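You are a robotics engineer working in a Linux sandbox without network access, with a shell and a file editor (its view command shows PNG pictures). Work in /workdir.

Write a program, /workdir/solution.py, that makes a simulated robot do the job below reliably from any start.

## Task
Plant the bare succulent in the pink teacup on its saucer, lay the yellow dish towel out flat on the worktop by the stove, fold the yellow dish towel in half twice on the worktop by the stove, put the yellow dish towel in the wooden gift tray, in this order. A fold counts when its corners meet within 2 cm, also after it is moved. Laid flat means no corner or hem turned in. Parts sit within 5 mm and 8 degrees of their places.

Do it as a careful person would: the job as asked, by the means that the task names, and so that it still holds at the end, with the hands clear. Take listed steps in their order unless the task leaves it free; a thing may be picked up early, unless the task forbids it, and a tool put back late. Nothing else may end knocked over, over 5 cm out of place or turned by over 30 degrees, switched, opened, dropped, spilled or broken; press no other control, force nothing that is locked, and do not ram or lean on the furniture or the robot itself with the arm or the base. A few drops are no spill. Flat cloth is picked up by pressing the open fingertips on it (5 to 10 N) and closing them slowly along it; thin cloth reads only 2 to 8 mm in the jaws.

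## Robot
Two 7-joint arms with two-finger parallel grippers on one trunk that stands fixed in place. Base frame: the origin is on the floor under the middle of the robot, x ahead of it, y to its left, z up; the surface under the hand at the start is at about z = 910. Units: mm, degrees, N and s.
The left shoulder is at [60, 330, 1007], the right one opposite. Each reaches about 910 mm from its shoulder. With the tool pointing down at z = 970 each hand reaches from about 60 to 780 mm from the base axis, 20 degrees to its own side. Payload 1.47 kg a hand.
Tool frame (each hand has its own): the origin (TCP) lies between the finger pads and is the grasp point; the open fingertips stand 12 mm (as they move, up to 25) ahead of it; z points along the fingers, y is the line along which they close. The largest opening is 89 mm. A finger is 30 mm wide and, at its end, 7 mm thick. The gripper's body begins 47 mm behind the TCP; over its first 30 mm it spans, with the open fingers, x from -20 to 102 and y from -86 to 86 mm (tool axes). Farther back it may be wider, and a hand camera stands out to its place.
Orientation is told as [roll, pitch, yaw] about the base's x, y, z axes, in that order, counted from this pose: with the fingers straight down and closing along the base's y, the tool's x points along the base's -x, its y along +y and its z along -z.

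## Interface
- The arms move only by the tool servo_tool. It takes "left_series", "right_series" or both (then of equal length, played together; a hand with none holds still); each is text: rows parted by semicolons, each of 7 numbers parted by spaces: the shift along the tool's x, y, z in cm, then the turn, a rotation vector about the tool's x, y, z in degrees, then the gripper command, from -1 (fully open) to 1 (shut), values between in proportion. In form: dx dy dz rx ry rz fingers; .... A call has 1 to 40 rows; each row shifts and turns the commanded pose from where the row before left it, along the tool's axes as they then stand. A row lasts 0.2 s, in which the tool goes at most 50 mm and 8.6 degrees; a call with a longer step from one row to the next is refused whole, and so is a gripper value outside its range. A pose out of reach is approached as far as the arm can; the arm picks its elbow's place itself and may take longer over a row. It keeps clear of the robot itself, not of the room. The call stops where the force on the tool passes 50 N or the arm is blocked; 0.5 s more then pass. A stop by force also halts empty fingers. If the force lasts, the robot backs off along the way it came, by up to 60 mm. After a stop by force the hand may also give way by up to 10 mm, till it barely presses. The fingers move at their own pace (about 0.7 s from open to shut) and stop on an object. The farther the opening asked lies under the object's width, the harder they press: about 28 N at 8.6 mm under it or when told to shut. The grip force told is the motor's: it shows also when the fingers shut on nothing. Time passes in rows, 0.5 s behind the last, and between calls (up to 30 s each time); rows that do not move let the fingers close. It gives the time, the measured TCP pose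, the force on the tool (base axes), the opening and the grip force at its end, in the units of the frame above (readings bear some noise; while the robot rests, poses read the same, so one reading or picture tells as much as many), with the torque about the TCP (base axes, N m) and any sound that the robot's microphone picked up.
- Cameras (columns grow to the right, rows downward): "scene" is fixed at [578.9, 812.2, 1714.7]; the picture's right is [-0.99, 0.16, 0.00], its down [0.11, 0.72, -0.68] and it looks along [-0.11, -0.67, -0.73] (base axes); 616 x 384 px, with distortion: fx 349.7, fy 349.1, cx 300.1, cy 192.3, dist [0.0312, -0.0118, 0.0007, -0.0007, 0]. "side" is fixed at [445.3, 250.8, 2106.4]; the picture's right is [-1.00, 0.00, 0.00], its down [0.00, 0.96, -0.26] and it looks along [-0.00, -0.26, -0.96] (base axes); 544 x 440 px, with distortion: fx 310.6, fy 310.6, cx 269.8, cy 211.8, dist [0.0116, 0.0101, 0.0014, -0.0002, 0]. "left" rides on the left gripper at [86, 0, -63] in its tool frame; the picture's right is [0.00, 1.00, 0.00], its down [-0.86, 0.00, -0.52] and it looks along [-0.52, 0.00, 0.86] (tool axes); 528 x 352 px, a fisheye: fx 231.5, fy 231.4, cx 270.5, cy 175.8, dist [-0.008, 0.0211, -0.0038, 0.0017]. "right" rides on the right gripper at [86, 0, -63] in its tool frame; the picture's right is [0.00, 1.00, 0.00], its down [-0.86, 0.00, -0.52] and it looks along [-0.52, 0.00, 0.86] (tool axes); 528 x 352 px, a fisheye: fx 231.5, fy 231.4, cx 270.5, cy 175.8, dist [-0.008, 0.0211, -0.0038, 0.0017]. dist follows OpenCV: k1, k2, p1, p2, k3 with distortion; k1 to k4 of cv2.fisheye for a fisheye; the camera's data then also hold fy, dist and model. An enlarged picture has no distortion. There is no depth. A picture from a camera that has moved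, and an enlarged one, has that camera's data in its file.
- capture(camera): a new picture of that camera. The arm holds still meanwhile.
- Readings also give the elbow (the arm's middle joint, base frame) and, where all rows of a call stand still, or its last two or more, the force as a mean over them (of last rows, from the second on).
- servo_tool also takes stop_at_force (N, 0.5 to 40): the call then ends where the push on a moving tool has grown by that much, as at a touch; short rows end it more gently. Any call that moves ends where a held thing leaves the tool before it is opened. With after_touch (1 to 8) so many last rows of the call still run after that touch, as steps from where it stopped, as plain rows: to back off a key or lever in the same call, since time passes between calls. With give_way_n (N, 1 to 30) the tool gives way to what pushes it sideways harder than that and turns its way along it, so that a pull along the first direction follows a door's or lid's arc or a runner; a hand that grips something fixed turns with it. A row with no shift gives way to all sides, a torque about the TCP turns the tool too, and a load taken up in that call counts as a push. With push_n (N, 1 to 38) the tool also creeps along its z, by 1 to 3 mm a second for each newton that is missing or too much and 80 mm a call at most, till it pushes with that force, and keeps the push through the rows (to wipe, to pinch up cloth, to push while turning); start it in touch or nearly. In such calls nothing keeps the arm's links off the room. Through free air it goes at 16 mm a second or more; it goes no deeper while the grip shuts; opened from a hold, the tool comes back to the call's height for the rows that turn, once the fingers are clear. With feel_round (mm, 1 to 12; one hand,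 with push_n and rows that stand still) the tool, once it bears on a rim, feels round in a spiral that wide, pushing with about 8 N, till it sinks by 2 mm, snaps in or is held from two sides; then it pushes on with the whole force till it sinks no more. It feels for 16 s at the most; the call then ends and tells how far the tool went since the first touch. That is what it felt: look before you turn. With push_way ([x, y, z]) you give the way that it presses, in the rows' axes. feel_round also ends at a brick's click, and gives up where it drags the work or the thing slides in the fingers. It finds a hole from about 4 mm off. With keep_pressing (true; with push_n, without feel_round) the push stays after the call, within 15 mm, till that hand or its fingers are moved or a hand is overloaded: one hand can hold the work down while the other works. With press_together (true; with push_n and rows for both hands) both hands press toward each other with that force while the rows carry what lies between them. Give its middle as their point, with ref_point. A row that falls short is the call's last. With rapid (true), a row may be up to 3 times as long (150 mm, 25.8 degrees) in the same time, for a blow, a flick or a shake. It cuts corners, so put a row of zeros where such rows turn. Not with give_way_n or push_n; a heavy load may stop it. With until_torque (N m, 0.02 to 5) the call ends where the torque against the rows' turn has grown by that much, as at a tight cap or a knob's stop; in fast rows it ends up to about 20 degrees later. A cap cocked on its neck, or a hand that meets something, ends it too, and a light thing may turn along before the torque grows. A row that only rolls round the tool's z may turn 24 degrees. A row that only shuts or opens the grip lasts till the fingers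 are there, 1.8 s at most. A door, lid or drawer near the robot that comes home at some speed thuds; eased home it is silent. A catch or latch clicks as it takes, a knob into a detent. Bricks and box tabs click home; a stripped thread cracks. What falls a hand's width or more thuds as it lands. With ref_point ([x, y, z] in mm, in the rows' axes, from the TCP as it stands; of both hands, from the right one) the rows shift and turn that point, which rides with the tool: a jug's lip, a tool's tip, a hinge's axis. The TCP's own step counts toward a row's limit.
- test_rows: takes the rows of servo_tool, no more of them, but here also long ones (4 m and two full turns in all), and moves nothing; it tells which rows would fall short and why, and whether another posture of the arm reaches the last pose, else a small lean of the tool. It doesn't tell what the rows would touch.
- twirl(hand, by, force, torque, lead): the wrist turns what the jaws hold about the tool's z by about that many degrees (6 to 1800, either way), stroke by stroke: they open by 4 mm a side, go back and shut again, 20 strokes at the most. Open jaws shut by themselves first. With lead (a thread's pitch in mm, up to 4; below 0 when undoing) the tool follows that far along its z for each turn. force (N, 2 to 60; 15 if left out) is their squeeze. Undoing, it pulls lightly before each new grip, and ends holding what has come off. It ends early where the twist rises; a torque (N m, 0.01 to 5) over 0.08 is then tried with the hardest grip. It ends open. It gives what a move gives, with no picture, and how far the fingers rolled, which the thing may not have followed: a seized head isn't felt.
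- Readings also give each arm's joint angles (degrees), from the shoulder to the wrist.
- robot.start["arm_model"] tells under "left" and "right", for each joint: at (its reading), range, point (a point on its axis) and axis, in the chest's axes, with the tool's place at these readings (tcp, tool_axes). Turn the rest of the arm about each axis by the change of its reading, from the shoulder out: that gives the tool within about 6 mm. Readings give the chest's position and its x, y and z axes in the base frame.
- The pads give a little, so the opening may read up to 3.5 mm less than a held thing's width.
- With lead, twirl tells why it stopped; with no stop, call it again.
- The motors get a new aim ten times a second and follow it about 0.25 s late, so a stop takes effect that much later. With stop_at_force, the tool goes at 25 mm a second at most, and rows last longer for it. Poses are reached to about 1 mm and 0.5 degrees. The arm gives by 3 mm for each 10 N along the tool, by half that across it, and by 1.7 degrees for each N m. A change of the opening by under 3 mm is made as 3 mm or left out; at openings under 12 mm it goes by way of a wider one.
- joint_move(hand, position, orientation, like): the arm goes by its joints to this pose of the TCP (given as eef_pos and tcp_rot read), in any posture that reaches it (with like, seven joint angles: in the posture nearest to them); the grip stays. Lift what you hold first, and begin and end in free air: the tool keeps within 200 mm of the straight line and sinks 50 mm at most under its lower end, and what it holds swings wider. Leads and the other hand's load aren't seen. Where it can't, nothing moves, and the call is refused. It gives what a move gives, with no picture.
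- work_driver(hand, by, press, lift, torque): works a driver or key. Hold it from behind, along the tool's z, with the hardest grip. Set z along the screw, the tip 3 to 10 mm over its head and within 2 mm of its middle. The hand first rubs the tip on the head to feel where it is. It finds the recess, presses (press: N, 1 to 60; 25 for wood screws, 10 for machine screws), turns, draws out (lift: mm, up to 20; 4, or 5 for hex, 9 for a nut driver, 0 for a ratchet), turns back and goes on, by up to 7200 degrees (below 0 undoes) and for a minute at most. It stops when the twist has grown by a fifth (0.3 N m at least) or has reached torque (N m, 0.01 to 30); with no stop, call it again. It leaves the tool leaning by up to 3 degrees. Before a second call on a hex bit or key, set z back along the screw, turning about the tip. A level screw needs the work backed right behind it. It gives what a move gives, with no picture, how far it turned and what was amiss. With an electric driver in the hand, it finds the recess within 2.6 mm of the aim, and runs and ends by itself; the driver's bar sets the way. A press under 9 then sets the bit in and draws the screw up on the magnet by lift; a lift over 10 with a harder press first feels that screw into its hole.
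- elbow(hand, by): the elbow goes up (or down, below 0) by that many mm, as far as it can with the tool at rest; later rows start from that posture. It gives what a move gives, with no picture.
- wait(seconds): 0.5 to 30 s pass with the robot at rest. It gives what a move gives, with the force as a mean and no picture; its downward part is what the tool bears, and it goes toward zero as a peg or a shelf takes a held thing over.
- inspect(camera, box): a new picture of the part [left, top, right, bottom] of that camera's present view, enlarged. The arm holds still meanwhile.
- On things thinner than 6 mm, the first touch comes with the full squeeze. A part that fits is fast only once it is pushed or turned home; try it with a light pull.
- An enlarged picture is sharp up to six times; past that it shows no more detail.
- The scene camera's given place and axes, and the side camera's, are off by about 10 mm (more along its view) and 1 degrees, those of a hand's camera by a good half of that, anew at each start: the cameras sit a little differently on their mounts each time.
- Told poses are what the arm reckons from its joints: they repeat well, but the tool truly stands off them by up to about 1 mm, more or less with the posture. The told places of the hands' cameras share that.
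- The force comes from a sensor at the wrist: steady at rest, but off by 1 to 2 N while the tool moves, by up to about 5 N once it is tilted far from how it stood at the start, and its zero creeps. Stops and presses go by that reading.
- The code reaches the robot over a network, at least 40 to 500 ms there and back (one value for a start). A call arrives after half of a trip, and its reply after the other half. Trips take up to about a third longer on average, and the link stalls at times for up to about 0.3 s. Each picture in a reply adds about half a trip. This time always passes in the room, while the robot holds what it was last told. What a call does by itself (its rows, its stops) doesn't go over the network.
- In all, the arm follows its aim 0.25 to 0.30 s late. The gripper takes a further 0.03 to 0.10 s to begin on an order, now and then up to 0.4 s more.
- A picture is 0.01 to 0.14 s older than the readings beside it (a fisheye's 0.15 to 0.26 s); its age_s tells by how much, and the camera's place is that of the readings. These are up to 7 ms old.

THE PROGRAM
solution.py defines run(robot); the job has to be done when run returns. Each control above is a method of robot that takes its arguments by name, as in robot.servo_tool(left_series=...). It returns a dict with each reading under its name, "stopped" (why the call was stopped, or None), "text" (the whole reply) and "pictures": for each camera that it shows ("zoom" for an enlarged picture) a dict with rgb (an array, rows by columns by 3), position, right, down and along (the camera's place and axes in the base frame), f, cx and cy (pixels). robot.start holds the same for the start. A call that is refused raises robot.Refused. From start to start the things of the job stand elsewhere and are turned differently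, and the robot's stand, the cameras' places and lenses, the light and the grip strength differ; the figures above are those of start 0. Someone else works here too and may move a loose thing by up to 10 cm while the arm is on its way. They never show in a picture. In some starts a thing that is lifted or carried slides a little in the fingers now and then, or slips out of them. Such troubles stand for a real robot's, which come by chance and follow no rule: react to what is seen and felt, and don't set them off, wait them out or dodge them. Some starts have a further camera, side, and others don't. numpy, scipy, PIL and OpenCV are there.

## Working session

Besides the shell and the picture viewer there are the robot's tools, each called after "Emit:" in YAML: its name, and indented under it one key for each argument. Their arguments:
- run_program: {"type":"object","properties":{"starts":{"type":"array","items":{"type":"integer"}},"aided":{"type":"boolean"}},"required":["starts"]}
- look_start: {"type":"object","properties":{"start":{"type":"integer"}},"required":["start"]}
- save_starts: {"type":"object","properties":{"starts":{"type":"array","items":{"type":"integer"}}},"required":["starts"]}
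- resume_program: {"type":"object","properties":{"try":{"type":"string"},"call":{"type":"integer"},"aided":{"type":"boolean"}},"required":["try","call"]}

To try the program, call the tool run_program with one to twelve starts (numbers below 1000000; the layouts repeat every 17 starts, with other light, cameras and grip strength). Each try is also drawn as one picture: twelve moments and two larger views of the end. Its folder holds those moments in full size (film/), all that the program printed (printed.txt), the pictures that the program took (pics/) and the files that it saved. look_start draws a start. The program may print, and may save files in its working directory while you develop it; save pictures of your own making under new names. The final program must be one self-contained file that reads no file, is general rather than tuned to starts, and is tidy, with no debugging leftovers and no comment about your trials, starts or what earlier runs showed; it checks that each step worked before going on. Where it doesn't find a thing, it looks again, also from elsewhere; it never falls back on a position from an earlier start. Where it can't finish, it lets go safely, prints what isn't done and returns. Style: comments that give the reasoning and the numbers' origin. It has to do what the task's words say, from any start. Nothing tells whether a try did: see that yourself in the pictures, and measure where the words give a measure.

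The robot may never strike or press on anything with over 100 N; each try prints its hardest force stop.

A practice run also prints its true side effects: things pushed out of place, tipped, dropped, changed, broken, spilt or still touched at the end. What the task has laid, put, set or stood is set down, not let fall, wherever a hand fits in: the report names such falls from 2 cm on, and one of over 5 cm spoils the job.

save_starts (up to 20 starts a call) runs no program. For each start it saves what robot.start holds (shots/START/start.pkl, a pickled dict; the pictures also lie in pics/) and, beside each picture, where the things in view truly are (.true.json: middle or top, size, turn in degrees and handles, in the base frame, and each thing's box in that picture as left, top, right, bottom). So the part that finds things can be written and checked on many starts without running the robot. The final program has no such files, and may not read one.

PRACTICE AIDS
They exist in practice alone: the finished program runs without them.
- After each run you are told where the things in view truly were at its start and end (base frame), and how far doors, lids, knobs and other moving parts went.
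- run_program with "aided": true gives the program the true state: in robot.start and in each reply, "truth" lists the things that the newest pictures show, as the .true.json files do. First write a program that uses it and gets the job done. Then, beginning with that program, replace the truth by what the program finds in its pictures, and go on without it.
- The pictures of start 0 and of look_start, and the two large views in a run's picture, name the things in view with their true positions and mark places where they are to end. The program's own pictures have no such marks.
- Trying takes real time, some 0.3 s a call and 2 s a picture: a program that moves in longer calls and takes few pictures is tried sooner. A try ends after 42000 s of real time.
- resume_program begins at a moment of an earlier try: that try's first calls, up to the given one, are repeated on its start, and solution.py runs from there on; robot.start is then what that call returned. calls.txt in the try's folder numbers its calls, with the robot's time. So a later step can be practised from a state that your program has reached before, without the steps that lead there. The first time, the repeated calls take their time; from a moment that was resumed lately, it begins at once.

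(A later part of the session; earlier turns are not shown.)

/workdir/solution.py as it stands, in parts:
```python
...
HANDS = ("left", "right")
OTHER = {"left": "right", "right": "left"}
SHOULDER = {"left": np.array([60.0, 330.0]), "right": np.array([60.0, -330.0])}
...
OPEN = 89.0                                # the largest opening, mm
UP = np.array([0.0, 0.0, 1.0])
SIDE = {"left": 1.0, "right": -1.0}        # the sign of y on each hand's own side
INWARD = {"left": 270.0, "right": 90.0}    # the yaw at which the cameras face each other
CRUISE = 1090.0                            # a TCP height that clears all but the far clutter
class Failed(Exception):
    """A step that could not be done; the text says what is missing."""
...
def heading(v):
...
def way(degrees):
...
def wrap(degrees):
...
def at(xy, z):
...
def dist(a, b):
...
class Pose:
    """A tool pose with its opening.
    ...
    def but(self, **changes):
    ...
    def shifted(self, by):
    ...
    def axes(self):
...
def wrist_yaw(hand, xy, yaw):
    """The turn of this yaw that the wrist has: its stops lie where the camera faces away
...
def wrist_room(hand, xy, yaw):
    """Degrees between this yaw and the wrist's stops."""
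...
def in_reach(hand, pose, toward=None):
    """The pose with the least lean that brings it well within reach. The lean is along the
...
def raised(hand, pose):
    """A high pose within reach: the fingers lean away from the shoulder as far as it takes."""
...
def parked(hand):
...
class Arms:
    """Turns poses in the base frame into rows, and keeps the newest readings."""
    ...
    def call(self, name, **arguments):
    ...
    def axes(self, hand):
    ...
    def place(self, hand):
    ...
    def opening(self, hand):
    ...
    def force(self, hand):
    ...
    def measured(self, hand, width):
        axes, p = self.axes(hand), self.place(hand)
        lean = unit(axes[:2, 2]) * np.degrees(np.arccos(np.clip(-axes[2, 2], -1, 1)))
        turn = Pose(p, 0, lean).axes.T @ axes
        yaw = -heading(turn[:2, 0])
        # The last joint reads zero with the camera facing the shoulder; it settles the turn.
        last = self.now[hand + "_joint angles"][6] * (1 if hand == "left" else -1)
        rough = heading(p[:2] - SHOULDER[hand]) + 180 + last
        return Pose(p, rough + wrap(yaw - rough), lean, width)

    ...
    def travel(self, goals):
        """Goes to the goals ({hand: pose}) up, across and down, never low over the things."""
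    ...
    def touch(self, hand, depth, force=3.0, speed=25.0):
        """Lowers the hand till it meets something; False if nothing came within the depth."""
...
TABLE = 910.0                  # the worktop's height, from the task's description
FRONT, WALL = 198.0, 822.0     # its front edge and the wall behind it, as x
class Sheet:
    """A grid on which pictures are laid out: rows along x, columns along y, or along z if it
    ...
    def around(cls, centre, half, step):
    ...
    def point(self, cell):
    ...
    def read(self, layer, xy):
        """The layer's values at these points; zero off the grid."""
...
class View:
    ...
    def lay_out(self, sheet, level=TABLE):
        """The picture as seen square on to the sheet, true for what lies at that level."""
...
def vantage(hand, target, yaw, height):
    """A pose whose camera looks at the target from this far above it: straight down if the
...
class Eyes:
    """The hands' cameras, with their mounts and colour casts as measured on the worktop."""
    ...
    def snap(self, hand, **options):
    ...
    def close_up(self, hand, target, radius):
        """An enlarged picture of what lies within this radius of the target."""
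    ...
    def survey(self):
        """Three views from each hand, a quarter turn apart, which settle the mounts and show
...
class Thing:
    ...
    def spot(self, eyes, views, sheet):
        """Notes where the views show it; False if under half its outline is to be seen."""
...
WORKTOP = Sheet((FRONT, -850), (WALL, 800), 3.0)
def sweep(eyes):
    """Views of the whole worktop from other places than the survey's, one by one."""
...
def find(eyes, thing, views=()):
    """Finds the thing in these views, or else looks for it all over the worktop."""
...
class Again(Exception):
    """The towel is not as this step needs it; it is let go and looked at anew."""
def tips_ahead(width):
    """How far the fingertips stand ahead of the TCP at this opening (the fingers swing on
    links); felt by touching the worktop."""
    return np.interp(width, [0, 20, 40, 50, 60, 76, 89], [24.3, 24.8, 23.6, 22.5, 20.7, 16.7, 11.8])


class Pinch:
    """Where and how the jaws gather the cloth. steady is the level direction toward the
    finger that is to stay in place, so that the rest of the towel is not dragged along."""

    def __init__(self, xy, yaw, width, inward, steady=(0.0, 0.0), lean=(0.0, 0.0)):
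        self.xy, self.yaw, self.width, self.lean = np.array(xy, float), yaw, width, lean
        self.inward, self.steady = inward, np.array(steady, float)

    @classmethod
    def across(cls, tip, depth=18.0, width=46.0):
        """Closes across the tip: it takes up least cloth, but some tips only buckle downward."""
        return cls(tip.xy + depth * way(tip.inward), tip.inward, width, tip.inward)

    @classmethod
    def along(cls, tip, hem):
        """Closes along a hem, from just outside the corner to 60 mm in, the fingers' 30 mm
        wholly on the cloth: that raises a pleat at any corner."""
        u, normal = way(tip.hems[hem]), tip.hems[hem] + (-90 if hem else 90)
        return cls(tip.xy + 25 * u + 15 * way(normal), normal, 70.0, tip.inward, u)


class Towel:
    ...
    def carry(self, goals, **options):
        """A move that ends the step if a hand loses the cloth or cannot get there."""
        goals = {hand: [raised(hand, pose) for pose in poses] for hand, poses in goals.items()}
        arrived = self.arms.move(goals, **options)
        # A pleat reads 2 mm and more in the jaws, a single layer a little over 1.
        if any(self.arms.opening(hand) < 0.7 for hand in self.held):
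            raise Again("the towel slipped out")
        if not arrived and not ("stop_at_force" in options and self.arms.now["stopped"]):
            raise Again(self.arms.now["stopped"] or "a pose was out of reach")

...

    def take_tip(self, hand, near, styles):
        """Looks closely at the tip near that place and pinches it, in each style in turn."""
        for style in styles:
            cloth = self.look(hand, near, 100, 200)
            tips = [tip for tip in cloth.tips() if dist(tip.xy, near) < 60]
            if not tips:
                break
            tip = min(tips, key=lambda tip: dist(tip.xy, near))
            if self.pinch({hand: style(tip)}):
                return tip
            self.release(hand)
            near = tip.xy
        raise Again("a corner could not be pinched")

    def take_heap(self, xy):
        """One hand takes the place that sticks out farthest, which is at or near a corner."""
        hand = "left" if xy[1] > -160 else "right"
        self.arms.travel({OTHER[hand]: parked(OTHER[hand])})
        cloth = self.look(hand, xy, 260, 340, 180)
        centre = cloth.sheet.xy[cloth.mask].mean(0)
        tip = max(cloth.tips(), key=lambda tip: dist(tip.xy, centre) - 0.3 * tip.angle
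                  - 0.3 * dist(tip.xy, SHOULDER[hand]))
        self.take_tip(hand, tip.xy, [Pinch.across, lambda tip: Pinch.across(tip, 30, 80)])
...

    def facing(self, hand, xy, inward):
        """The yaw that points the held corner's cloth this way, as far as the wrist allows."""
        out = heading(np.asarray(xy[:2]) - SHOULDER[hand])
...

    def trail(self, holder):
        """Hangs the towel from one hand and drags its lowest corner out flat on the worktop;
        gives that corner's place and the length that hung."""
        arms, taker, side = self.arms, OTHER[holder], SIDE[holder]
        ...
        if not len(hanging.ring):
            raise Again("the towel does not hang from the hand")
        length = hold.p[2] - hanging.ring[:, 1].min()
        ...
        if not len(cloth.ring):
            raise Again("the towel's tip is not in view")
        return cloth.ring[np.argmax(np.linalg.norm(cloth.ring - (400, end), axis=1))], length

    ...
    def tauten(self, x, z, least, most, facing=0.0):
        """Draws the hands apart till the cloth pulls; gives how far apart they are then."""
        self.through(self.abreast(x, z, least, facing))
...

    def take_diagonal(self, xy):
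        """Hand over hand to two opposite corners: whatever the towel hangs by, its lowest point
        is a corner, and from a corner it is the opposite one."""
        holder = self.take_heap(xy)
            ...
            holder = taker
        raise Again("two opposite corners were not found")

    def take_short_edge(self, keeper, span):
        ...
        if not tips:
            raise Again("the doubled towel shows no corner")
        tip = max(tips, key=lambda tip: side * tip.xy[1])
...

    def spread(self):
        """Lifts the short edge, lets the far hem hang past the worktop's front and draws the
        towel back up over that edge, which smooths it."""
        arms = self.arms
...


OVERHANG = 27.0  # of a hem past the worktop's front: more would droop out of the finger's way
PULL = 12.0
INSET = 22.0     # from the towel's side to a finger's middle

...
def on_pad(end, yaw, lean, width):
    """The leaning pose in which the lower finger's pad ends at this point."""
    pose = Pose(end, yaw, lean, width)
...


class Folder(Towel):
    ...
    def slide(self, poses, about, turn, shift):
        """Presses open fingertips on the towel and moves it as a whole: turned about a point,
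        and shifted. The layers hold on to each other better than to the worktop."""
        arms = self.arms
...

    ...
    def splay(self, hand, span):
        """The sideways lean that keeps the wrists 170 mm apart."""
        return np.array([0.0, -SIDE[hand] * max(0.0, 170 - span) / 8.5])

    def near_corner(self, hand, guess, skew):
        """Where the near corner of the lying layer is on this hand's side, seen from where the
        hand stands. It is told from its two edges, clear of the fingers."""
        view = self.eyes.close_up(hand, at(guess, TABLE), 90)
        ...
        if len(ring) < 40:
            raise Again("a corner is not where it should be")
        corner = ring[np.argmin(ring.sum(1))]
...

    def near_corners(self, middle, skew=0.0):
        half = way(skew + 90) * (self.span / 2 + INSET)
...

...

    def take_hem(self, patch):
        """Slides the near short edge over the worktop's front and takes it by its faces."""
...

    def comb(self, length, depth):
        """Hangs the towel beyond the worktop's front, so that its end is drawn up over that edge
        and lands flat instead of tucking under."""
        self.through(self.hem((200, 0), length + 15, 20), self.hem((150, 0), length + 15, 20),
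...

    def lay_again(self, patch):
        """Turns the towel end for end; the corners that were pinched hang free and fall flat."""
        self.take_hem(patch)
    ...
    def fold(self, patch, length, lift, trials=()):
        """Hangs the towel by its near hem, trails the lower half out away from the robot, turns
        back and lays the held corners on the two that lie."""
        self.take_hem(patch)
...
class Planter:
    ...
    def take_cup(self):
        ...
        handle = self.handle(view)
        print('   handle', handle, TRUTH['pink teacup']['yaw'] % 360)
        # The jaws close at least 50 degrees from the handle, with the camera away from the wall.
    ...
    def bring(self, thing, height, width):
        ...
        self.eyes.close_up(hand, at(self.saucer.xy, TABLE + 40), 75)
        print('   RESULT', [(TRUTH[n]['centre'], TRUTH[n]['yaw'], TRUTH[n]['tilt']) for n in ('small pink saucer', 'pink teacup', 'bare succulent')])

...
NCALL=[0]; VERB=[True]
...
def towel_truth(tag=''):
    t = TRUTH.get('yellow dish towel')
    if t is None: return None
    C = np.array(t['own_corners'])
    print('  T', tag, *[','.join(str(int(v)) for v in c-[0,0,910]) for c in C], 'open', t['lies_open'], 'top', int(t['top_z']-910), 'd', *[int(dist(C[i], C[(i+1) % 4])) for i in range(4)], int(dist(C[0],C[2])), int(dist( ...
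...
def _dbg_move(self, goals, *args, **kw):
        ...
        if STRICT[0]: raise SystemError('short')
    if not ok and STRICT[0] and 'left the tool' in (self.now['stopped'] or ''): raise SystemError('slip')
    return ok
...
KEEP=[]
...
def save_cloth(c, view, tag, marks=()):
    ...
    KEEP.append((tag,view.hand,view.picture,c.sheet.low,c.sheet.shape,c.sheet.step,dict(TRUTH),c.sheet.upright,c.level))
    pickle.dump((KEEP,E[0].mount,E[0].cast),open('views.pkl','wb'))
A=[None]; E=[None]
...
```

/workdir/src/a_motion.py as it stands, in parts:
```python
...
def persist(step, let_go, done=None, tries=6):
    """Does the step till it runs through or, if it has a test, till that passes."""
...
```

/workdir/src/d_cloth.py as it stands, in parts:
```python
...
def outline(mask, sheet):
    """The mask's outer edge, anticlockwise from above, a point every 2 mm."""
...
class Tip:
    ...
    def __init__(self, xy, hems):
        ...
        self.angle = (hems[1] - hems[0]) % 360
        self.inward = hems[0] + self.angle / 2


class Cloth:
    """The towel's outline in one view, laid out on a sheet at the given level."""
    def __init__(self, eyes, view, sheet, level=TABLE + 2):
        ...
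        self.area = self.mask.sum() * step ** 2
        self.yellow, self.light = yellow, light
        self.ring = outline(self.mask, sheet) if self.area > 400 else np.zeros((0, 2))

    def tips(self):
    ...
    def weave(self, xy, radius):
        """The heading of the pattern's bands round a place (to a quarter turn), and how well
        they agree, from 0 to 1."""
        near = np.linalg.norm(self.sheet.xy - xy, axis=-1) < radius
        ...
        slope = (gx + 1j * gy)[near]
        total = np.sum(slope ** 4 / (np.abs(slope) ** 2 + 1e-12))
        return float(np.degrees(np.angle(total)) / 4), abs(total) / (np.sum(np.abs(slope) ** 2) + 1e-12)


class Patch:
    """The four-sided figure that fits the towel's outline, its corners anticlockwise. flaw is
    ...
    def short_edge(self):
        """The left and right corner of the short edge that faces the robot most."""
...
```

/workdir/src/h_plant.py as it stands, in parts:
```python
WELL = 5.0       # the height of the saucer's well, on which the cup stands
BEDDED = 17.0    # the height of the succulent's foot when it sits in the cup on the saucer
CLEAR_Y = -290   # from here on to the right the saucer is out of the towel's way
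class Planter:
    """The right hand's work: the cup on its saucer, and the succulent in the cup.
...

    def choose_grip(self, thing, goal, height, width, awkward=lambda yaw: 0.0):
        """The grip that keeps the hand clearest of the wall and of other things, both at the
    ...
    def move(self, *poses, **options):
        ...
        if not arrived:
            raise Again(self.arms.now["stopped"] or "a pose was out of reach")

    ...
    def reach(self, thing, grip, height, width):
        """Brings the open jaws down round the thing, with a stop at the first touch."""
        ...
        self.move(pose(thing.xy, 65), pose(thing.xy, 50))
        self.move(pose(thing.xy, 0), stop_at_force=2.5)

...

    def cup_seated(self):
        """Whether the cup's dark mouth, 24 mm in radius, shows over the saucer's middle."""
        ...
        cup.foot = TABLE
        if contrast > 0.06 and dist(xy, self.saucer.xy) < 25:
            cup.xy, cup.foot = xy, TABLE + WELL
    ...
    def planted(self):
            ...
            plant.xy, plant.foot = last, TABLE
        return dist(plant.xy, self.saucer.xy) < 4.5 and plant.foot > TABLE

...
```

```bash
cd /workdir; sed -i 's/if contrast > 0.06 and/if contrast > 0.12 and/; s/self.saucer.xy) < 4.5 and plant.foot/self.saucer.xy) < 3.7 and plant.foot/' src/h_plant.py
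cat > src/f_towel.py <<'EOF'


LONG, SHORT = 450.0, 315.0  # the towel's sides, measured on its outline


def tips_ahead(width):
    """How far the fingertips stand ahead of the TCP at this opening (the fingers swing on
    links); felt by touching the worktop."""
    return np.interp(width, [0, 20, 40, 50, 60, 76, 89], [24.3, 24.8, 23.6, 22.5, 20.7, 16.7, 11.8])


class Pinch:
    """Where and how the jaws gather the cloth. steady is the level direction toward the
    finger that is to stay in place, so that the rest of the towel is not dragged along."""

    def __init__(self, xy, yaw, width, inward, steady=(0.0, 0.0)):
        self.xy, self.yaw, self.width = np.array(xy, float), yaw, width
        self.inward, self.steady = inward, np.array(steady, float)

    @classmethod
    def across(cls, tip, depth=18.0, width=46.0):
        """Closes across the tip: it takes up least cloth, but some tips only buckle downward."""
        return cls(tip.xy + depth * way(tip.inward), tip.inward, width, tip.inward)

    @classmethod
    def deep(cls, tip):
        return cls.across(tip, 30, 80)

    @classmethod
    def along(cls, tip, hem):
        """Closes along a hem, from just outside the corner to 60 mm in, the fingers' 30 mm
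        wholly on the cloth: that raises a pleat at any corner."""
        u, normal = way(tip.hems[hem]), tip.hems[hem] + (-90 if hem else 90)
        return cls(tip.xy + 25 * u + 15 * way(normal), normal, 70.0, tip.inward, u)


class Unfolder:
    """Opens the towel out on the strip of worktop straight ahead, where both hands reach."""

    def __init__(self, arms, eyes):
        self.arms, self.eyes = arms, eyes
        self.xy = np.array([(FRONT + WALL) / 2, 0.0])  # where to look for the towel first
        self.held = {}  # per holding hand: the corner's inward heading, counted from the yaw

    def look(self, hand, xy, half, height):
        target = at(xy, TABLE)
        self.arms.travel({hand: vantage(hand, target, INWARD[hand], height)})
        return Cloth(self.eyes, self.eyes.close_up(hand, target, half), Sheet.around(xy, half, 1.0))

    def overview(self, half=300):
        """The whole towel, seen from over its middle, wherever it lies."""
        self.arms.travel({"right": parked("right")})
        for _ in range(4):
            guess, cloth = self.xy, self.look("left", self.xy, half, 460)
            if not cloth.found:
                seen = (Cloth(self.eyes, view, WORKTOP) for view in sweep(self.eyes))
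                cloth = next((cloth for cloth in seen if cloth.found), None)
                if cloth is None:
                    raise Failed("the towel was not found")
                self.arms.travel({"right": parked("right")})
            self.xy = cloth.sheet.xy[cloth.mask].mean(0)
            if dist(self.xy, guess) < 30:
                break
        return cloth

    def go(self, goals):
        if not self.arms.travel(goals):
            raise Again(self.arms.now["stopped"] or "a pose was out of reach")

    def holds(self, hand):
        # A pleat reads 2 mm and more in the jaws, a single layer a little over 1.
        return hand in self.held and self.arms.opening(hand) > 0.7

    def carry(self, goals, **options):
        """A move that ends the step if a hand loses the cloth or cannot get there."""
        goals = {hand: [raised(hand, pose) for pose in poses] for hand, poses in goals.items()}
        arrived = self.arms.move(goals, **options)
        if not all(map(self.holds, self.held)):
            raise Again("the towel slipped out")
        if not arrived and not ("stop_at_force" in options and self.arms.now["stopped"]):
            raise Again(self.arms.now["stopped"] or "a pose was out of reach")

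    def through(self, *stations, **options):
        self.carry({hand: [poses[hand] for poses in stations] for hand in HANDS}, **options)

    def pinch(self, hand, pinch):
        """Pinches the cloth up and lifts it a little; True if the hand holds it."""
        arms = self.arms
        yaw = pinch.yaw + (180 if wrist_room(hand, pinch.xy, pinch.yaw) < 20 else 0)
        pose = in_reach(hand, Pose(at(pinch.xy, TABLE + 25), wrist_yaw(hand, pinch.xy, yaw), width=pinch.width))
        self.go({hand: pose.shifted(-tips_ahead(pinch.width) * pose.axes[:, 2])})
        arms.touch(hand, 35)
        # The arm gives 3 mm for 10 N, so 2.2 mm below the touch presses with about 7 N.
        arms.move({hand: [arms.aim[hand].but(width=w).shifted(
            at(pinch.steady * (pinch.width - w) / 2, tips_ahead(w) - tips_ahead(pinch.width) - 2.2))
            for w in pinch.width * np.r_[1, np.linspace(1, 0, 7)]]})
        arms.move({hand: arms.aim[hand].but(width=0).shifted(35 * UP)})
        if arms.opening(hand) > 1.7:
            self.held[hand] = wrap(pinch.inward - arms.aim[hand].yaw)
        else:
            self.release(hand)
        return hand in self.held

    def release(self, *hands, width=60.0):
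        for hand in hands:
            self.held.pop(hand, None)
        self.arms.move({hand: self.arms.aim[hand].but(width=width) for hand in hands}, least_rows=2)

    def put_down(self):
        """Lays what still hangs from a hand back on the worktop, and parks the hands."""
        arms = self.arms
        holder = next(filter(self.holds, HANDS), None)
        free = [hand for hand in HANDS if hand != holder]
        self.release(*free)
        arms.travel({hand: parked(hand) for hand in free})
        if holder:
            pose, y = arms.aim[holder].but(lean=(0, 0)), SIDE[holder] * 150
            path = [raised(holder, pose.but(p=p, yaw=yaw)) for p, yaw in (
                (at(pose.p, 1450), pose.yaw), ((420, -y, 1450), INWARD[holder]), ((450, y, 960), INWARD[holder]))]
            arms.move({holder: path})
            self.release(holder)
            arms.travel({holder: parked(holder)})
            self.xy = np.array([440.0, 0.0])

    def take_tip(self, hand, near, *styles):
        """Looks closely at the tip near that place and pinches it, in each style in turn; gives
        the tip, or None."""
        for style in styles:
            tips = [tip for tip in self.look(hand, near, 100, 200).tips() if dist(tip.xy, near) < 60]
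            if not tips:
                break
            tip = min(tips, key=lambda tip: dist(tip.xy, near))
            if self.pinch(hand, style(tip)):
                return tip
            near = tip.xy
        return None

    def take_heap(self, cloth):
        """One hand takes the place that sticks out farthest, which is at or near a corner."""
        hand = "left" if self.xy[1] > -160 else "right"
        self.arms.travel({OTHER[hand]: parked(OTHER[hand])})
        # The hand needs worktop under its fingers, and 120 mm between them and the wall.
        tips = [tip for tip in cloth.tips() if FRONT + 25 < tip.xy[0] < WALL - 120]
        tips.sort(key=lambda tip: 0.3 * (tip.angle + dist(tip.xy, SHOULDER[hand])) - dist(tip.xy, self.xy))
        middle = Pinch(np.clip(self.xy, (FRONT + 40, -np.inf), (WALL - 120, np.inf)), INWARD[hand], 80, 0)
        if not (any(self.take_tip(hand, tip.xy, Pinch.across, Pinch.deep) for tip in tips[:2])
                or self.pinch(hand, middle)):
            raise Again("the towel could not be picked up")
        self.held[hand] = 0.0  # a bunched grip has no way that it must face
        return hand

    def facing(self, hand, xy, inward):
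        """The yaw that points the held corner's cloth this way, as far as the wrist allows."""
        out = heading(np.asarray(xy[:2]) - SHOULDER[hand])
        return float(np.clip(180 + wrap(inward - self.held[hand] - 180), out + 20, out + 340))

    def trail(self, holder):
        """Hangs the towel from one hand and drags its lowest corner out flat on the worktop;
        gives that corner's place and the length that hung."""
        arms, taker, side = self.arms, OTHER[holder], SIDE[holder]
        start, end = -side * 180, side * 270
        hold = Pose((370, start, 1480), self.facing(holder, (370, start), INWARD[holder]), width=0)
        watch = Pose((330, start - side * 260, 1150), INWARD[taker], (0, side * 60))
        up = arms.aim[holder].but(p=at(arms.aim[holder].p, 1300), lean=(0, 0))
        self.carry({holder: [up, hold], taker: [parked(taker), watch]})
        hanging = Cloth(self.eyes, self.eyes.snap(taker), Sheet((120, 880), (620, 1450), 2.0, True), start)
        if not hanging.found:
            raise Again("the towel does not hang from the hand")
        length = hold.p[2] - hanging.ring[:, 1].min()
        # Going down more slowly than along, the tip trails instead of folding under.
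        low = TABLE + max(length - 190, 80)
        path = ((370, start, min(hold.p[2], low + 210)), (385, start + 0.6 * (end - start), low), (400, end, low))
        self.carry({holder: [hold.but(p=p) for p in path]})
        cloth = self.look(taker, (385, end - side * 260), 260, 330)
        if not cloth.found:
            raise Again("the towel's tip is not in view")
        return cloth.ring[np.argmax(np.linalg.norm(cloth.ring - (400, end), axis=1))], length

    def abreast(self, x, z, span, facing=0.0, lean=0.0):
        """Both hands side by side. Each corner points at the other hand, turned by facing toward
        the robot; close together, the wrists clear each other only within 40 degrees of INWARD."""
        poses, most = {}, 40 if facing else 180
        for hand in HANDS:
            xy = (x, SIDE[hand] * span / 2)
            yaw = np.clip(self.facing(hand, xy, INWARD[hand] - SIDE[hand] * facing),
                          INWARD[hand] - most, INWARD[hand] + most)
            poses[hand] = in_reach(hand, Pose(at(xy, z), yaw, (lean, 0), 0), 0.0)
        return poses

    def tauten(self, x, z, least, most, facing=0.0):
        """Draws the hands apart till the cloth pulls; gives how far apart they are then."""
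        self.through(self.abreast(x, z, least, facing))
        self.through(self.abreast(x, z, most, facing), stop_at_force=2.5)
        return dist(self.arms.place("left"), self.arms.place("right"))

    def take_diagonal(self, cloth):
        """Hand over hand to two opposite corners: whatever the towel hangs by, its lowest point
        is a corner, and from a corner it is the opposite one. Gives the span between the hands."""
        holder = self.take_heap(cloth)
        for _ in range(5):
            taker = OTHER[holder]
            near, length = self.trail(holder)
            hem = 0 if taker == "right" else 1  # the one that keeps the wrist from its stops
            tip = self.take_tip(taker, near, lambda tip: Pinch.along(tip, hem) if tip.square else Pinch.across(tip),
                                lambda tip: Pinch.along(tip, 1 - hem))
            if not tip:
                raise Again("a corner could not be pinched")
            span = self.tauten(470, 1250, max(length - 160, 220), 590)
            # The diagonal is 549 mm, of which each pinch takes up about 20.
            if span > 495 and tip.square:
                return span
            self.through(self.abreast(470, 1250, max(span - 100, 220)))
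            self.release(holder)
            holder = taker
        raise Again("two opposite corners were not found")

    def take_short_edge(self, span):
        """Lays the towel down doubled along its diagonal. Each free corner then sticks out as a
        tip, and shares a short edge with the nearer end; the upper flap's pair is taken."""
        self.through(self.abreast(510, 1170, span - 4), self.abreast(260, 960, span - 4))
        self.release("right")
        cloth = self.look("right", (420, 0), 280, 360)
        flaps = {}
        for hand in HANDS:
            end = (260, SIDE[hand] * span / 2)
            tips = [tip for tip in cloth.tips() if tip.xy[0] > 350 and 200 < dist(tip.xy, end) < 345]
            if tips:
                flaps[hand] = max(tips, key=lambda tip: tip.xy[0])
        if not flaps:
            raise Again("the doubled towel shows no corner")
        # The flaps' patterns lie 20 degrees apart, and where they overlap the upper one's shows.
        shown = cloth.weave((390, np.mean([tip.xy[1] for tip in flaps.values()]) * (len(flaps) - 1)), 40)
        keeper = min(flaps, key=lambda hand: abs(wrap(4 * (
            cloth.weave(flaps[hand].xy + 50 * way(flaps[hand].inward), 40) - shown))))
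        if keeper == "right":
            self.release("left")
            self.arms.travel({"left": parked("left")})
            if not self.take_tip("right", (260, -span / 2 - 15), Pinch.across, Pinch.deep):
                raise Again("a corner could not be pinched")
        short = lambda tip: Pinch.along(tip, HANDS.index(keeper))
        if not self.take_tip(OTHER[keeper], flaps[keeper].xy, short, short):
            raise Again("a corner could not be pinched")

    def spread(self):
        """Lifts the short edge, lets the far hem hang past the worktop's front and draws the
        towel back up over that edge, which smooths it."""
        arms = self.arms
        self.through({hand: arms.aim[hand].shifted(120 * UP) for hand in HANDS})
        span = self.tauten(400, 1430, 190, 330, 45) - 4
        self.through(self.abreast(175, 1410, span, 45, 30), self.abreast(160, 1240, span, 45, 15),
                     self.abreast(330, 1150, span, 45), self.abreast(560, 1000, span, 45),
                     self.abreast(680, 945, span, 45), speed=180)
        self.release(*HANDS, width=70)
        arms.travel({hand: arms.aim[hand].but(p=at(arms.aim[hand].p, CRUISE)) for hand in HANDS})
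        self.xy = np.array([460.0, 0.0])

    def unfold(self, cloth):
        self.take_short_edge(self.take_diagonal(cloth))
        self.spread()
EOF
cat > src/g_fold.py <<'EOF'


OVERHANG = 27.0  # of a hem past the worktop's front: more would droop out of the finger's way
INSET = 25.0     # from the towel's side to a finger's middle
PULL = 6.0       # past the lying corners, which draws the slack out of the upper half


def turned(xy, about, degrees):
    cos, sin = way(degrees)
    return about + np.array([[cos, -sin], [sin, cos]]) @ (np.asarray(xy[:2]) - about)


def splay(hand, span):
    """The sideways lean that keeps the wrists 170 mm apart."""
    return np.array([0.0, -SIDE[hand] * max(0.0, 170 - span) / 8.5])


def on_pad(end, yaw, lean, width):
    """The leaning pose in which the lower finger's pad ends at this point."""
    pose = Pose(end, yaw, lean, width)
    _, across, along = pose.axes.T
    return pose.but(p=end - tips_ahead(width) * along + np.sign(across[2]) * width / 2 * across)


class Folder(Unfolder):
    """Smooths, folds and carries the opened towel. A pinch would leave a pleat and take one
    layer only, so from here on a hem is slid over the worktop's front and held by its faces."""

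    def __init__(self, arms, eyes):
        super().__init__(arms, eyes)
        self.cloth = self.patch = None  # the newest overview, and the figure that fits it
        self.span = 0.0                 # between the hands on a hem
        self.smoothed = 0               # how often it has been laid anew since it was unfolded

    def measure(self, half=300):
        self.cloth = self.overview(half)
        self.patch = Patch(self.cloth)
        return self.patch

    def slide(self, poses, about, turn, goal):
        """Presses open fingertips on the towel and moves it as a whole: turned about a point,
        which goes to the goal. The layers hold on to each other better than to the worktop."""
        arms = self.arms
        self.go(poses)
        for hand in poses:
            arms.touch(hand, 40)
        pressed = {hand: arms.aim[hand].shifted(-3 * UP) for hand in poses}  # about 10 N
        arms.move({hand: [pose.but(p=at(turned(pose.p, about, turn * s) + s * (goal - about), pose.p[2]),
                                   yaw=pose.yaw + turn * s) for s in np.linspace(0, 1, 4)]
                   for hand, pose in pressed.items()}, speed=80, turn_rate=25)
        arms.move({hand: arms.aim[hand].shifted(50 * UP) for hand in poses})

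    def turn(self, by):
        """Turns the folded towel about its middle under one hand."""
        self.xy = np.array([410.0, 0.0])
        self.slide({"left": Pose(at(self.patch.centre, TABLE + 42), 180 - by / 2)}, self.patch.centre, by, self.xy)
        self.measure(230)

    def overhang(self):
        """Slides the towel till its near short edge sticks out over the worktop's front."""
        ends = self.patch.short_edge()
        middle, width = np.mean(ends, axis=0), dist(*ends)
        turn, span = wrap(90 - heading(ends[0] - ends[1])), max(width - 90, 110)
        self.slide({hand: Pose(at(turned(middle + (90, SIDE[hand] * span / 2), middle, -turn), TABLE + 42),
                               INWARD[hand] - turn, splay(hand, span)) for hand in HANDS},
                   middle, turn, np.array([FRONT - OVERHANG, 0.0]))
        self.span = width - 2 * INSET

    def near_corner(self, hand, guess):
        """Where the near corner of the lying layer is on this hand's side, seen from where the
        hand stands. It is told from its two edges, clear of the fingers."""
        view = self.eyes.close_up(hand, at(guess, TABLE), 90)
        cloth = Cloth(self.eyes, view, Sheet.around(guess, 100, 1.0))
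        inward = np.array([1.0, -SIDE[hand]])
        ring = cloth.ring * inward
        if not cloth.found:
            raise Again("a corner is not where it should be")
        corner = ring[np.argmin(ring.sum(1))]
        for axis, marks in ((0, (4, 8, 12, 16, 20)), (1, (28, 32, 36, 40, 44))):
            strips = [ring[np.abs(ring[:, 1 - axis] - corner[1 - axis] - mark) < 3, axis] for mark in marks]
            corner[axis] = np.median([strip.min() for strip in strips if len(strip)] or corner[axis])
        return corner * inward

    def near_corners(self, x):
        half = self.span / 2 + INSET
        corners = np.array([self.near_corner(hand, np.array([x, SIDE[hand] * half])) for hand in HANDS])
        if abs(dist(*corners) - 2 * half) > 35 or np.abs(corners[:, 0] - x).max() > 60:
            raise Again("a corner is not where it should be")
        return corners

    def hem(self, xy, z, lean=35.0, skew=0.0, width=0.0):
        """Both hands on a hem whose middle is at xy, z above the worktop. The fingers lean along
        the heading skew, square to the hem."""
        poses = {}
        for hand in HANDS:
            end = at(xy + SIDE[hand] * self.span / 2 * way(skew + 90), TABLE + z)
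            tilt = turned((lean, 0) + splay(hand, self.span), np.zeros(2), skew)
            tilt = raised(hand, on_pad(end, INWARD[hand] + skew, tilt, width).shifted(10 * UP)).lean
            poses[hand] = on_pad(end, INWARD[hand] + skew, tilt, width)
        return poses

    def take_hem(self):
        """Takes the overhanging hem at both corners; gives how deep each lies in the jaws."""
        arms = self.arms
        self.go(self.hem((FRONT - 10, 0), 120, width=OPEN))
        corners = self.near_corners(FRONT - OVERHANG)
        # A drooping hem is a tenth longer than it looks, and the pads end 6 mm from the front.
        depth = (FRONT - corners[:, 0]) * 1.1 - 6
        if depth.min() < 8:
            raise Again("the hem does not stick out far enough")
        y, self.span = corners[:, 1].mean(), dist(*corners) - 2 * INSET
        # The lower fingers go down outside the hem, in under it, and up with it.
        self.through(*[self.hem((FRONT + dx, y), z, width=OPEN) for dx, z in ((-37, 20), (-37, -35), (-8, -35))])
        self.through(self.hem((FRONT - 7, y), 7, width=OPEN), speed=60)
        self.through(*[self.hem((FRONT - 7, y), 7, width=w) for w in (70, 52, 36, 22, 10, 0, 0)])
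        self.held = dict.fromkeys(HANDS, 0.0)
        self.through(self.hem((200, y), 70))
        # The corners slide inward on the rising fingers, so the hem is drawn straight again.
        before = dist(arms.place("left"), arms.place("right"))
        self.span += 36
        self.through(self.hem((200, y), 70), speed=9, stop_at_force=2.0)
        self.span += dist(arms.place("left"), arms.place("right")) - before - 36 - 5
        return depth

    def comb(self, length, depth):
        """Hangs the towel beyond the worktop's front, so that its end is drawn up over that edge
        and lands flat instead of tucking under."""
        self.through(self.hem((200, 0), length + 15, 20), self.hem((150, 0), length + 15, 20),
                     self.hem((150, 0), length - depth, 20), speed=170)

    def let_go(self, *steps):
        """Opens and draws the lower fingers out from under the hem, by hem()'s arguments."""
        self.held = {}
        self.through(*[self.hem(*step) for step in steps], speed=70)

    def lay_again(self):
        """Turns the towel end for end; the corners that were pinched hang free and fall flat."""
        self.overhang()
        self.take_hem()
        self.comb(LONG - 20, 200)
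        self.through(self.hem((330, 0), 200, 20), self.hem((560, 0), 70, 0), self.hem((650, 0), 10, -8), speed=140)
        self.let_go(*[((650 + dx, 0), z, -8, 0, width) for dx, z, width in
                      ((0, 10, 25), (0, 8, 50), (0, 8, 50), (40, 8, 50), (40, 80, 50))])
        self.xy = np.array([450.0, 0.0])

    def lay_hem(self, xy, z, lean, skew, back):
        self.let_go(*[(xy - by * way(skew), z + up, lean, skew, width) for by, up, width in
                      ((0, 0, 12), (0, 0, 24), (0, 0, 24), (back, 3, 24), (back + 5, 70, 24))])

    def is_flat(self):
        """Whether the outline is the towel's full rectangle. The least corner or hem that the
        cloth turns in takes 20 mm off it; the outline is good to about 5."""
        patch = self.measure()
        return patch.flaw < 11 and np.abs(np.sort(patch.sides) - 5 - (SHORT, SHORT, LONG, LONG)).max() < 12

    def flatten(self):
        """Lays the towel anew if it is open and has a whole near edge, else unfolds it."""
        ends = self.patch.short_edge()
        whole = abs(dist(*ends) - SHORT) < 30 and cdist(ends, self.cloth.ring).min(1).max() < 22
        square_on = abs(wrap(90 - heading(ends[0] - ends[1]))) < 40
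        if whole and square_on and self.cloth.area > 0.8 * LONG * SHORT and self.smoothed < 3:
            self.smoothed += 1
            self.lay_again()
        else:
            self.smoothed = 0
            self.unfold(self.cloth)

    def lay_flat(self):
        persist(self.flatten, self.put_down, self.is_flat, tries=14)

    def fold(self, length):
        """Hangs the towel by its near hem, trails the lower half out away from the robot, turns
        back and lays the held corners on the two that lie."""
        self.overhang()
        depth = self.take_hem()
        free, rise, x = length - depth.mean(), length / 2 - depth.mean(), 285.0
        self.comb(free, 60)
        self.through(self.hem((150 + 0.5 * free, 0), 0.55 * free, 20), self.hem((x + 0.8 * free, 0), 0.3 * free, 20),
                     self.hem((x + length / 2 + 15, 0), rise - 15, 5), speed=140)
        ends = self.near_corners(x) + np.outer(depth + 3, (1, 0))  # the outline is 3 mm too wide
        end, skew = ends.mean(0), heading(ends[0] - ends[1]) - 90
        u = way(skew)
        # Along this line the upper half is slack, so that it sinks onto the lower one from the
        # crease on and does not drag it.
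        self.through(self.hem(end + (rise - 20) * u, rise - 10, 5, skew), self.hem(end + 40 * u, 50, 35, skew), speed=120)
        self.through(self.hem(end - PULL * u, 18, 45, skew), speed=60)
        self.lay_hem(end - PULL * u, 18, 45, skew, 45)
        self.xy = end + (length / 4 - 25) * u
        self.measure(230)

    def put_in(self, tray):
        """Hangs the twice folded towel by the edge that has its corners, and lays it in the tray
        from the far wall toward the near one."""
        self.overhang()
        self.arms.travel({"right": parked("right")})
        tray.slide_to(*LOADING)
        free = LONG / 2 - self.take_hem().mean() + 5
        u = way(tray.heading)
        over = lambda along, z, lean: self.hem(tray.xy + along * u, z, lean, tray.heading)
        self.through(self.hem((300, 0), free + 70), over(135, free + 70, 35), speed=150)
        self.through(over(130, free + 20, 35), over(60, free - 30, 35), over(-50, 60, 28), over(-85, 25, 22), speed=100)
        self.lay_hem(tray.xy - 85 * u, 25, 22, tray.heading, 18)
        self.arms.travel({"right": parked("right")})
EOF
cat > src/i_tray.py <<'EOF'


LOADING = np.array([470.0, 225.0]), 0.0  # the tray's place and heading at which both hands reach in
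ASIDE = np.array([600.0, 330.0]), 0.0    # where it leaves the towel's strip free


class Tray(Thing):
    """The gift tray. The left hand slides it by the middle of its right wall."""

    def __init__(self, arms, eyes, views):
        super().__init__("gift tray", wood, 40, (160, 125))
        self.arms, self.eyes = arms, eyes
        find(eyes, self, views)
        self.look()
        self.home = self.xy, self.heading

    def look(self):
        for _ in range(3):
            guess = self.xy
            self.arms.travel({"left": vantage("left", at(guess, TABLE + 40), INWARD["left"], 430)})
            if not self.spot(self.eyes, [self.eyes.snap("left")], Sheet.around(guess, 330, 2.0)):
                find(self.eyes, self)
            if dist(self.xy, guess) < 40:
                break

    def on_rim(self, xy, degrees, height, width):
        """The fingertips at this height on both sides of the right wall, which is 7 mm thick."""
        return Pose(at(xy + 121 * way(degrees - 90), TABLE + height + tips_ahead(width)), 180 + degrees, width=width)

    def slide_to(self, xy, degrees):
        arms = self.arms

        def there():
            self.look()
            return dist(self.xy, xy) < 12 and abs(self.heading - degrees) < 5

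        def slide():
            here = lambda height, width: self.on_rim(self.xy, self.heading, height, width)
            if not (arms.travel({"left": here(52, 36)}) and arms.move({"left": here(22, 36)}, stop_at_force=4)):
                raise Again("the fingers did not get over the tray's wall")
            arms.move({"left": [here(22, width) for width in (18, 0, 0)]})
            if not 4 < arms.opening("left") < 14:
                raise Again("the tray's wall is not in the jaws")
            arms.move({"left": self.on_rim(xy, degrees, 22, 0)}, speed=100)
            self.xy = arms.place("left")[:2] + 121 * way(arms.aim["left"].yaw - 90)
            let_go()

        def let_go():
            pose = arms.aim["left"].but(width=26)
            arms.move({"left": [pose] * 3 + [pose.shifted(70 * UP)]}, speed=120)

        persist(slide, let_go, there, tries=4)

    def make_room(self):
        """The towel and the left hand need the worktop up to y = 190."""
        self.look()
        if self.xy[1] - np.abs(way(self.heading)) @ self.half[::-1] < 190:
            self.slide_to(*ASIDE)
EOF
cat > src/j_main.py <<'EOF'


def pack_towel(towel, tray, done):
    """The towel's three steps. After a mishap they begin again from wherever it then lies."""
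    del done[1:]
    tray.make_room()
    towel.lay_flat()
    done.append("lay the towel out flat")
    towel.fold(LONG)
    towel.turn(90)
    towel.fold(SHORT)
    done.append("fold the towel twice")
    towel.turn(-90)
    towel.put_in(tray)
    tray.slide_to(*tray.home)
    towel.xy = tray.xy
    towel.measure(200)
    done.append("put the towel in the tray")


def run(robot):
    arms = Arms(robot)
    eyes = Eyes(arms)
    towel, done = Folder(arms, eyes), []
    try:
        views = eyes.survey()
        arms.travel({"left": parked("left")})
        planter = Planter(arms, eyes, views)
        planter.run()
        done.append("plant the succulent")
        arms.travel({"right": parked("right")})
        tray = Tray(arms, eyes, views)
        persist(lambda: pack_towel(towel, tray, done), towel.put_down, tries=4)
    except (Again, Failed) as trouble:
        print("Stopped:", trouble)
    towel.put_down()
EOF
python3 - <<'EOF'
s=open('/workdir/src/d_cloth.py').read()
s=s.replace('''        self.inward = hems[0] + self.angle / 2
''','''        self.inward = hems[0] + self.angle / 2
        self.square = 72 < self.angle < 108  # as a corner of the cloth is, unless it is folded
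''')
s=s.replace('''        self.yellow, self.light = yellow, light
        self.ring = outline(self.mask, sheet) if self.area > 400 else np.zeros((0, 2))
''','''        self.yellow, self.found = yellow, self.area > 2000  # a few checks at least
        self.ring = outline(self.mask, sheet) if self.found else np.zeros((0, 2))
''')
s=s.replace('''        """The heading of the pattern's bands round a place (to a quarter turn), and how well
        they agree, from 0 to 1."""''','''        """The heading of the pattern's bands round a place, to a quarter turn."""''')
s=s.replace('''        total = np.sum(slope ** 4 / (np.abs(slope) ** 2 + 1e-12))
        return float(np.degrees(np.angle(total)) / 4), abs(total) / (np.sum(np.abs(slope) ** 2) + 1e-12)
''','''        return float(np.degrees(np.angle(np.sum(slope ** 4 / (np.abs(slope) ** 2 + 1e-12)))) / 4)
''')
open('/workdir/src/d_cloth.py','w').write(s)
EOF
cat > src/z_hooks.py <<'EOF'

# ---- development hooks
import time, pickle, sys, traceback, os
from PIL import Image
np.set_printoptions(precision=1, suppress=True, linewidth=200)
TRUTH={}; NCALL=[0]; G={}; KEEP=[]; LOGF=open('log.txt','w'); T0=time.time(); BRIEF=[]
def log(*a):
    print(f"#{NCALL[0]} t{G['a'].now['clock']:.0f}",*a,file=LOGF,flush=True)
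def brief(s): BRIEF.append(s); log('>>',s)
_call=Arms.call
def _dcall(self,name,**k):
    r=_call(self,name,**k); NCALL[0]+=1
    for th in r.get('truth',[]) or []: TRUTH[th['name']]=th
    st=r.get('stopped')
    if st and ('stop_at_force' not in k or 'left the tool' in st): log('STOP',sys._getframe(2).f_code.co_name,st[:150])
    snd=[l for l in r['text'].split('\n') if 'sound' in l.lower() or 'thud' in l.lower()]
    if snd: log('SOUND',snd[0][:100])
    return r
Arms.call=_dcall
_ainit=Arms.__init__
def _dinit(self,robot):
    _ainit(self,robot); G['a']=self
    for th in robot.start.get('truth',[]) or []: TRUTH[th['name']]=th
Arms.__init__=_dinit
_move=Arms.move
def _dmove(self,goals,*r,**k):
    ok=_move(self,goals,*r,**k)
    if not ok and not self.now['stopped']:
        g={h:(v[-1] if isinstance(v,list) else v) for h,v in goals.items()}
        log('SHORT',[f.name for f in traceback.extract_stack()[-6:-1]],{h:(v.p,round(v.yaw),v.lean,'at',self.place(h),round(self.aim[h].yaw),self.now[h+'_joint angles']) for h,v in g.items()}); BRIEF.append('short!')
    return ok
Arms.move=_dmove
_einit=Eyes.__init__
def _deinit(self,arms): _einit(self,arms); G['e']=self
Eyes.__init__=_deinit
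def corners():
    t=TRUTH.get('yellow dish towel'); return None if t is None else np.array(t['own_corners'])
def towel_truth():
    C=corners()
    if C is None: return ''
    t=TRUTH['yellow dish towel']
    return 'T '+' '.join(','.join(str(int(v)) for v in c-[0,0,910]) for c in C)+f" open {t['lies_open']} top {int(t['top_z']-910)} d "+' '.join(str(int(dist(C[i],C[j]))) for i,j in((0,1),(1,2),(2,3),(3,0),(0,2),(1,3)))
_cinit=Cloth.__init__
def _dcloth(self,eyes,view,sheet,level=TABLE+2):
    _cinit(self,eyes,view,sheet,level)
    f=sys._getframe(1)
    while f.f_code.co_name in('look','overview','measure','<genexpr>','<listcomp>','near_corners','w'): f=f.f_back
    tag=f.f_code.co_name.replace('take_','')+('U' if sheet.upright else '')
    rgb,_=view.lay_out(sheet,level); im=np.ascontiguousarray(rgb.copy()); im[~self.seen]//=3
    px=lambda p: tuple(int(round(v)) for v in ((np.array(p[:2])-sheet.low)/sheet.step)[::-1])
    for p in self.ring[::3]: cv2.circle(im,px(p),0,(255,0,0),-1)
    for t in self.tips():
        for h in t.hems: cv2.line(im,px(t.xy),px(t.xy+25*way(h)),(0,0,255),1)
    if corners() is not None:
        for i,p in enumerate(corners()):
            if sheet.upright: p=[p[0],p[2]]
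            cv2.circle(im,px(p),4,(0,255,255),1); cv2.putText(im,str(i),px(np.array(p[:2])+[0,8]),0,.5,(0,255,255))
    Image.fromarray(np.rot90(im) if sheet.upright else im).save(f'c{NCALL[0]:04d}_{tag}.jpg',quality=88)
    KEEP.append((f'{NCALL[0]}{tag}',view.hand,view.picture,sheet.low,sheet.shape,sheet.step,dict(TRUTH),sheet.upright,level))
Cloth.__init__=_dcloth
def hook(cls,name,after):
    f=getattr(cls,name)
    def w(self,*r,**k):
        v=f(self,*r,**k); s=after(self,v,*r)
        if s: log(name,s)
        return v
    setattr(cls,name,w)
NAMES={'saucer':'small pink saucer','teacup':'pink teacup','succulent':'bare succulent','gift tray':'tray'}
def true_xy(name):
    t=TRUTH.get(NAMES.get(name))
    if t is None: return None
    c=np.array((t.get('centre') or t.get('top'))[:2])
    return c-9*way(t['yaw']) if name=='teacup' else c
hook(Thing,'spot',lambda s,v,*r:f"{s.name} {s.score:.2f} {s.xy} "+(f"err {s.xy-true_xy(s.name)}" if v and true_xy(s.name) is not None else str(v)))
hook(Planter,'choose_grip',lambda s,v,th,goal,*r:f"{th.name} {v} to {goal}")
hook(Arms,'touch',lambda s,v,h,*r:f"{s.place(h)} {v} {s.force(h)}" if sys._getframe(2).f_code.co_name in('bring','let_go') else '')
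hook(Planter,'cup_seated',lambda s,v:f"{v} {s.cup.xy-s.saucer.xy} {s.cup.foot}")
def _planted(s,v):
    if v: brief('planted'+(' %.1f %.1f tilt %d %d'%(dist(true_xy('teacup'),true_xy('saucer')),dist(true_xy('teacup'),true_xy('succulent')),TRUTH['pink teacup']['tilt'],TRUTH['bare succulent']['tilt']) if TRUTH else ''))
    return f"{v} {s.plant.xy-s.saucer.xy}"
hook(Planter,'planted',_planted)
hook(Unfolder,'pinch',lambda s,v,h,p:f"{h} {p.xy} y{s.arms.aim[h].yaw:.0f} w{p.width:.0f}>{s.arms.opening(h)} {v}")
hook(Unfolder,'take_tip',lambda s,v,*r:f"angle {v.angle:.0f}" if v else 'none')
hook(Unfolder,'trail',lambda s,v,*r:f"{v[0]} length {v[1]:.0f} "+towel_truth())
hook(Unfolder,'tauten',lambda s,v,*r:brief(f"s{v:.0f}"))
hook(Cloth,'weave',lambda s,v,xy,r:f"{np.array(xy)} {v:.0f}")
hook(Folder,'measure',lambda s,v,*r:f"{v.sides} flaw {v.flaw:.1f} area {s.cloth.area/LONG/SHORT:.2f} "+towel_truth())
hook(Folder,'is_flat',lambda s,v:brief(f"{'FLAT' if v else 'no'}:{s.patch.flaw:.0f}"+(f"/{TRUTH['yellow dish towel']['lies_open']}" if TRUTH else '')) if s.cloth.area>.6*LONG*SHORT else '')
hook(Folder,'near_corners',lambda s,v,*r:f"{v.ravel()} "+towel_truth())
def _hem(s,v):
    if TRUTH: s.arms.call('capture',camera='left')
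    return f"depth {v} span {s.span:.0f} w {[s.arms.opening(h) for h in HANDS]} F {[s.arms.force(h) for h in HANDS]} "+towel_truth()
hook(Folder,'take_hem',_hem)
def gaps():
    C=corners()
    if C is None: return ''
    return '/'.join(str(int(dist(C[i],C[j]))) for i,j in((1,2),(3,0),(0,1),(2,3),(0,2),(1,3)) if dist(C[i],C[j])<120)
hook(Folder,'fold',lambda s,v,L:brief(f"fold[{gaps()}]"))
hook(Folder,'turn',lambda s,v,L:gaps())
_ginit=Again.__init__
def _dagain(self,*r):
    _ginit(self,*r); brief('AGAIN('+sys._getframe(2).f_code.co_name+':'+str(r[0])[:45]+')')
Again.__init__=_dagain
def wrapped(main):
    def run(robot):
        try: main(robot)
        except Exception: traceback.print_exc(file=sys.stdout)
        if 'e' in G: pickle.dump((KEEP,G['e'].mount,G['e'].cast),open('views.pkl','wb'))
        print(' '.join(BRIEF),f"end[{gaps()}] t{G['a'].now['clock']:.0f} rt{time.time()-T0:.0f}")
    return run
run=wrapped(run)
def resumed(robot,cal):
    a=Arms(robot); e=Eyes(a); e.mount,e.cast=cal; return a,e,Folder(a,e)
EOF
cat > mk.sh <<'EOF'
cat src/[a-j]_*.py src/z_hooks.py "$@" > solution.py && python3 -c "import ast;ast.parse(open('solution.py').read())"
EOF
cat > src/p1.py <<'EOF'
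def main(robot):
    arms=Arms(robot); eyes=Eyes(arms); views=eyes.survey(); arms.travel({"left": parked("left")})
    Planter(arms,eyes,views).run()
run=wrapped(main)
EOF
sh mk.sh src/p1.py; python3 -m pyflakes solution.py 2>/dev/null | head
```

```text
(no output)
```

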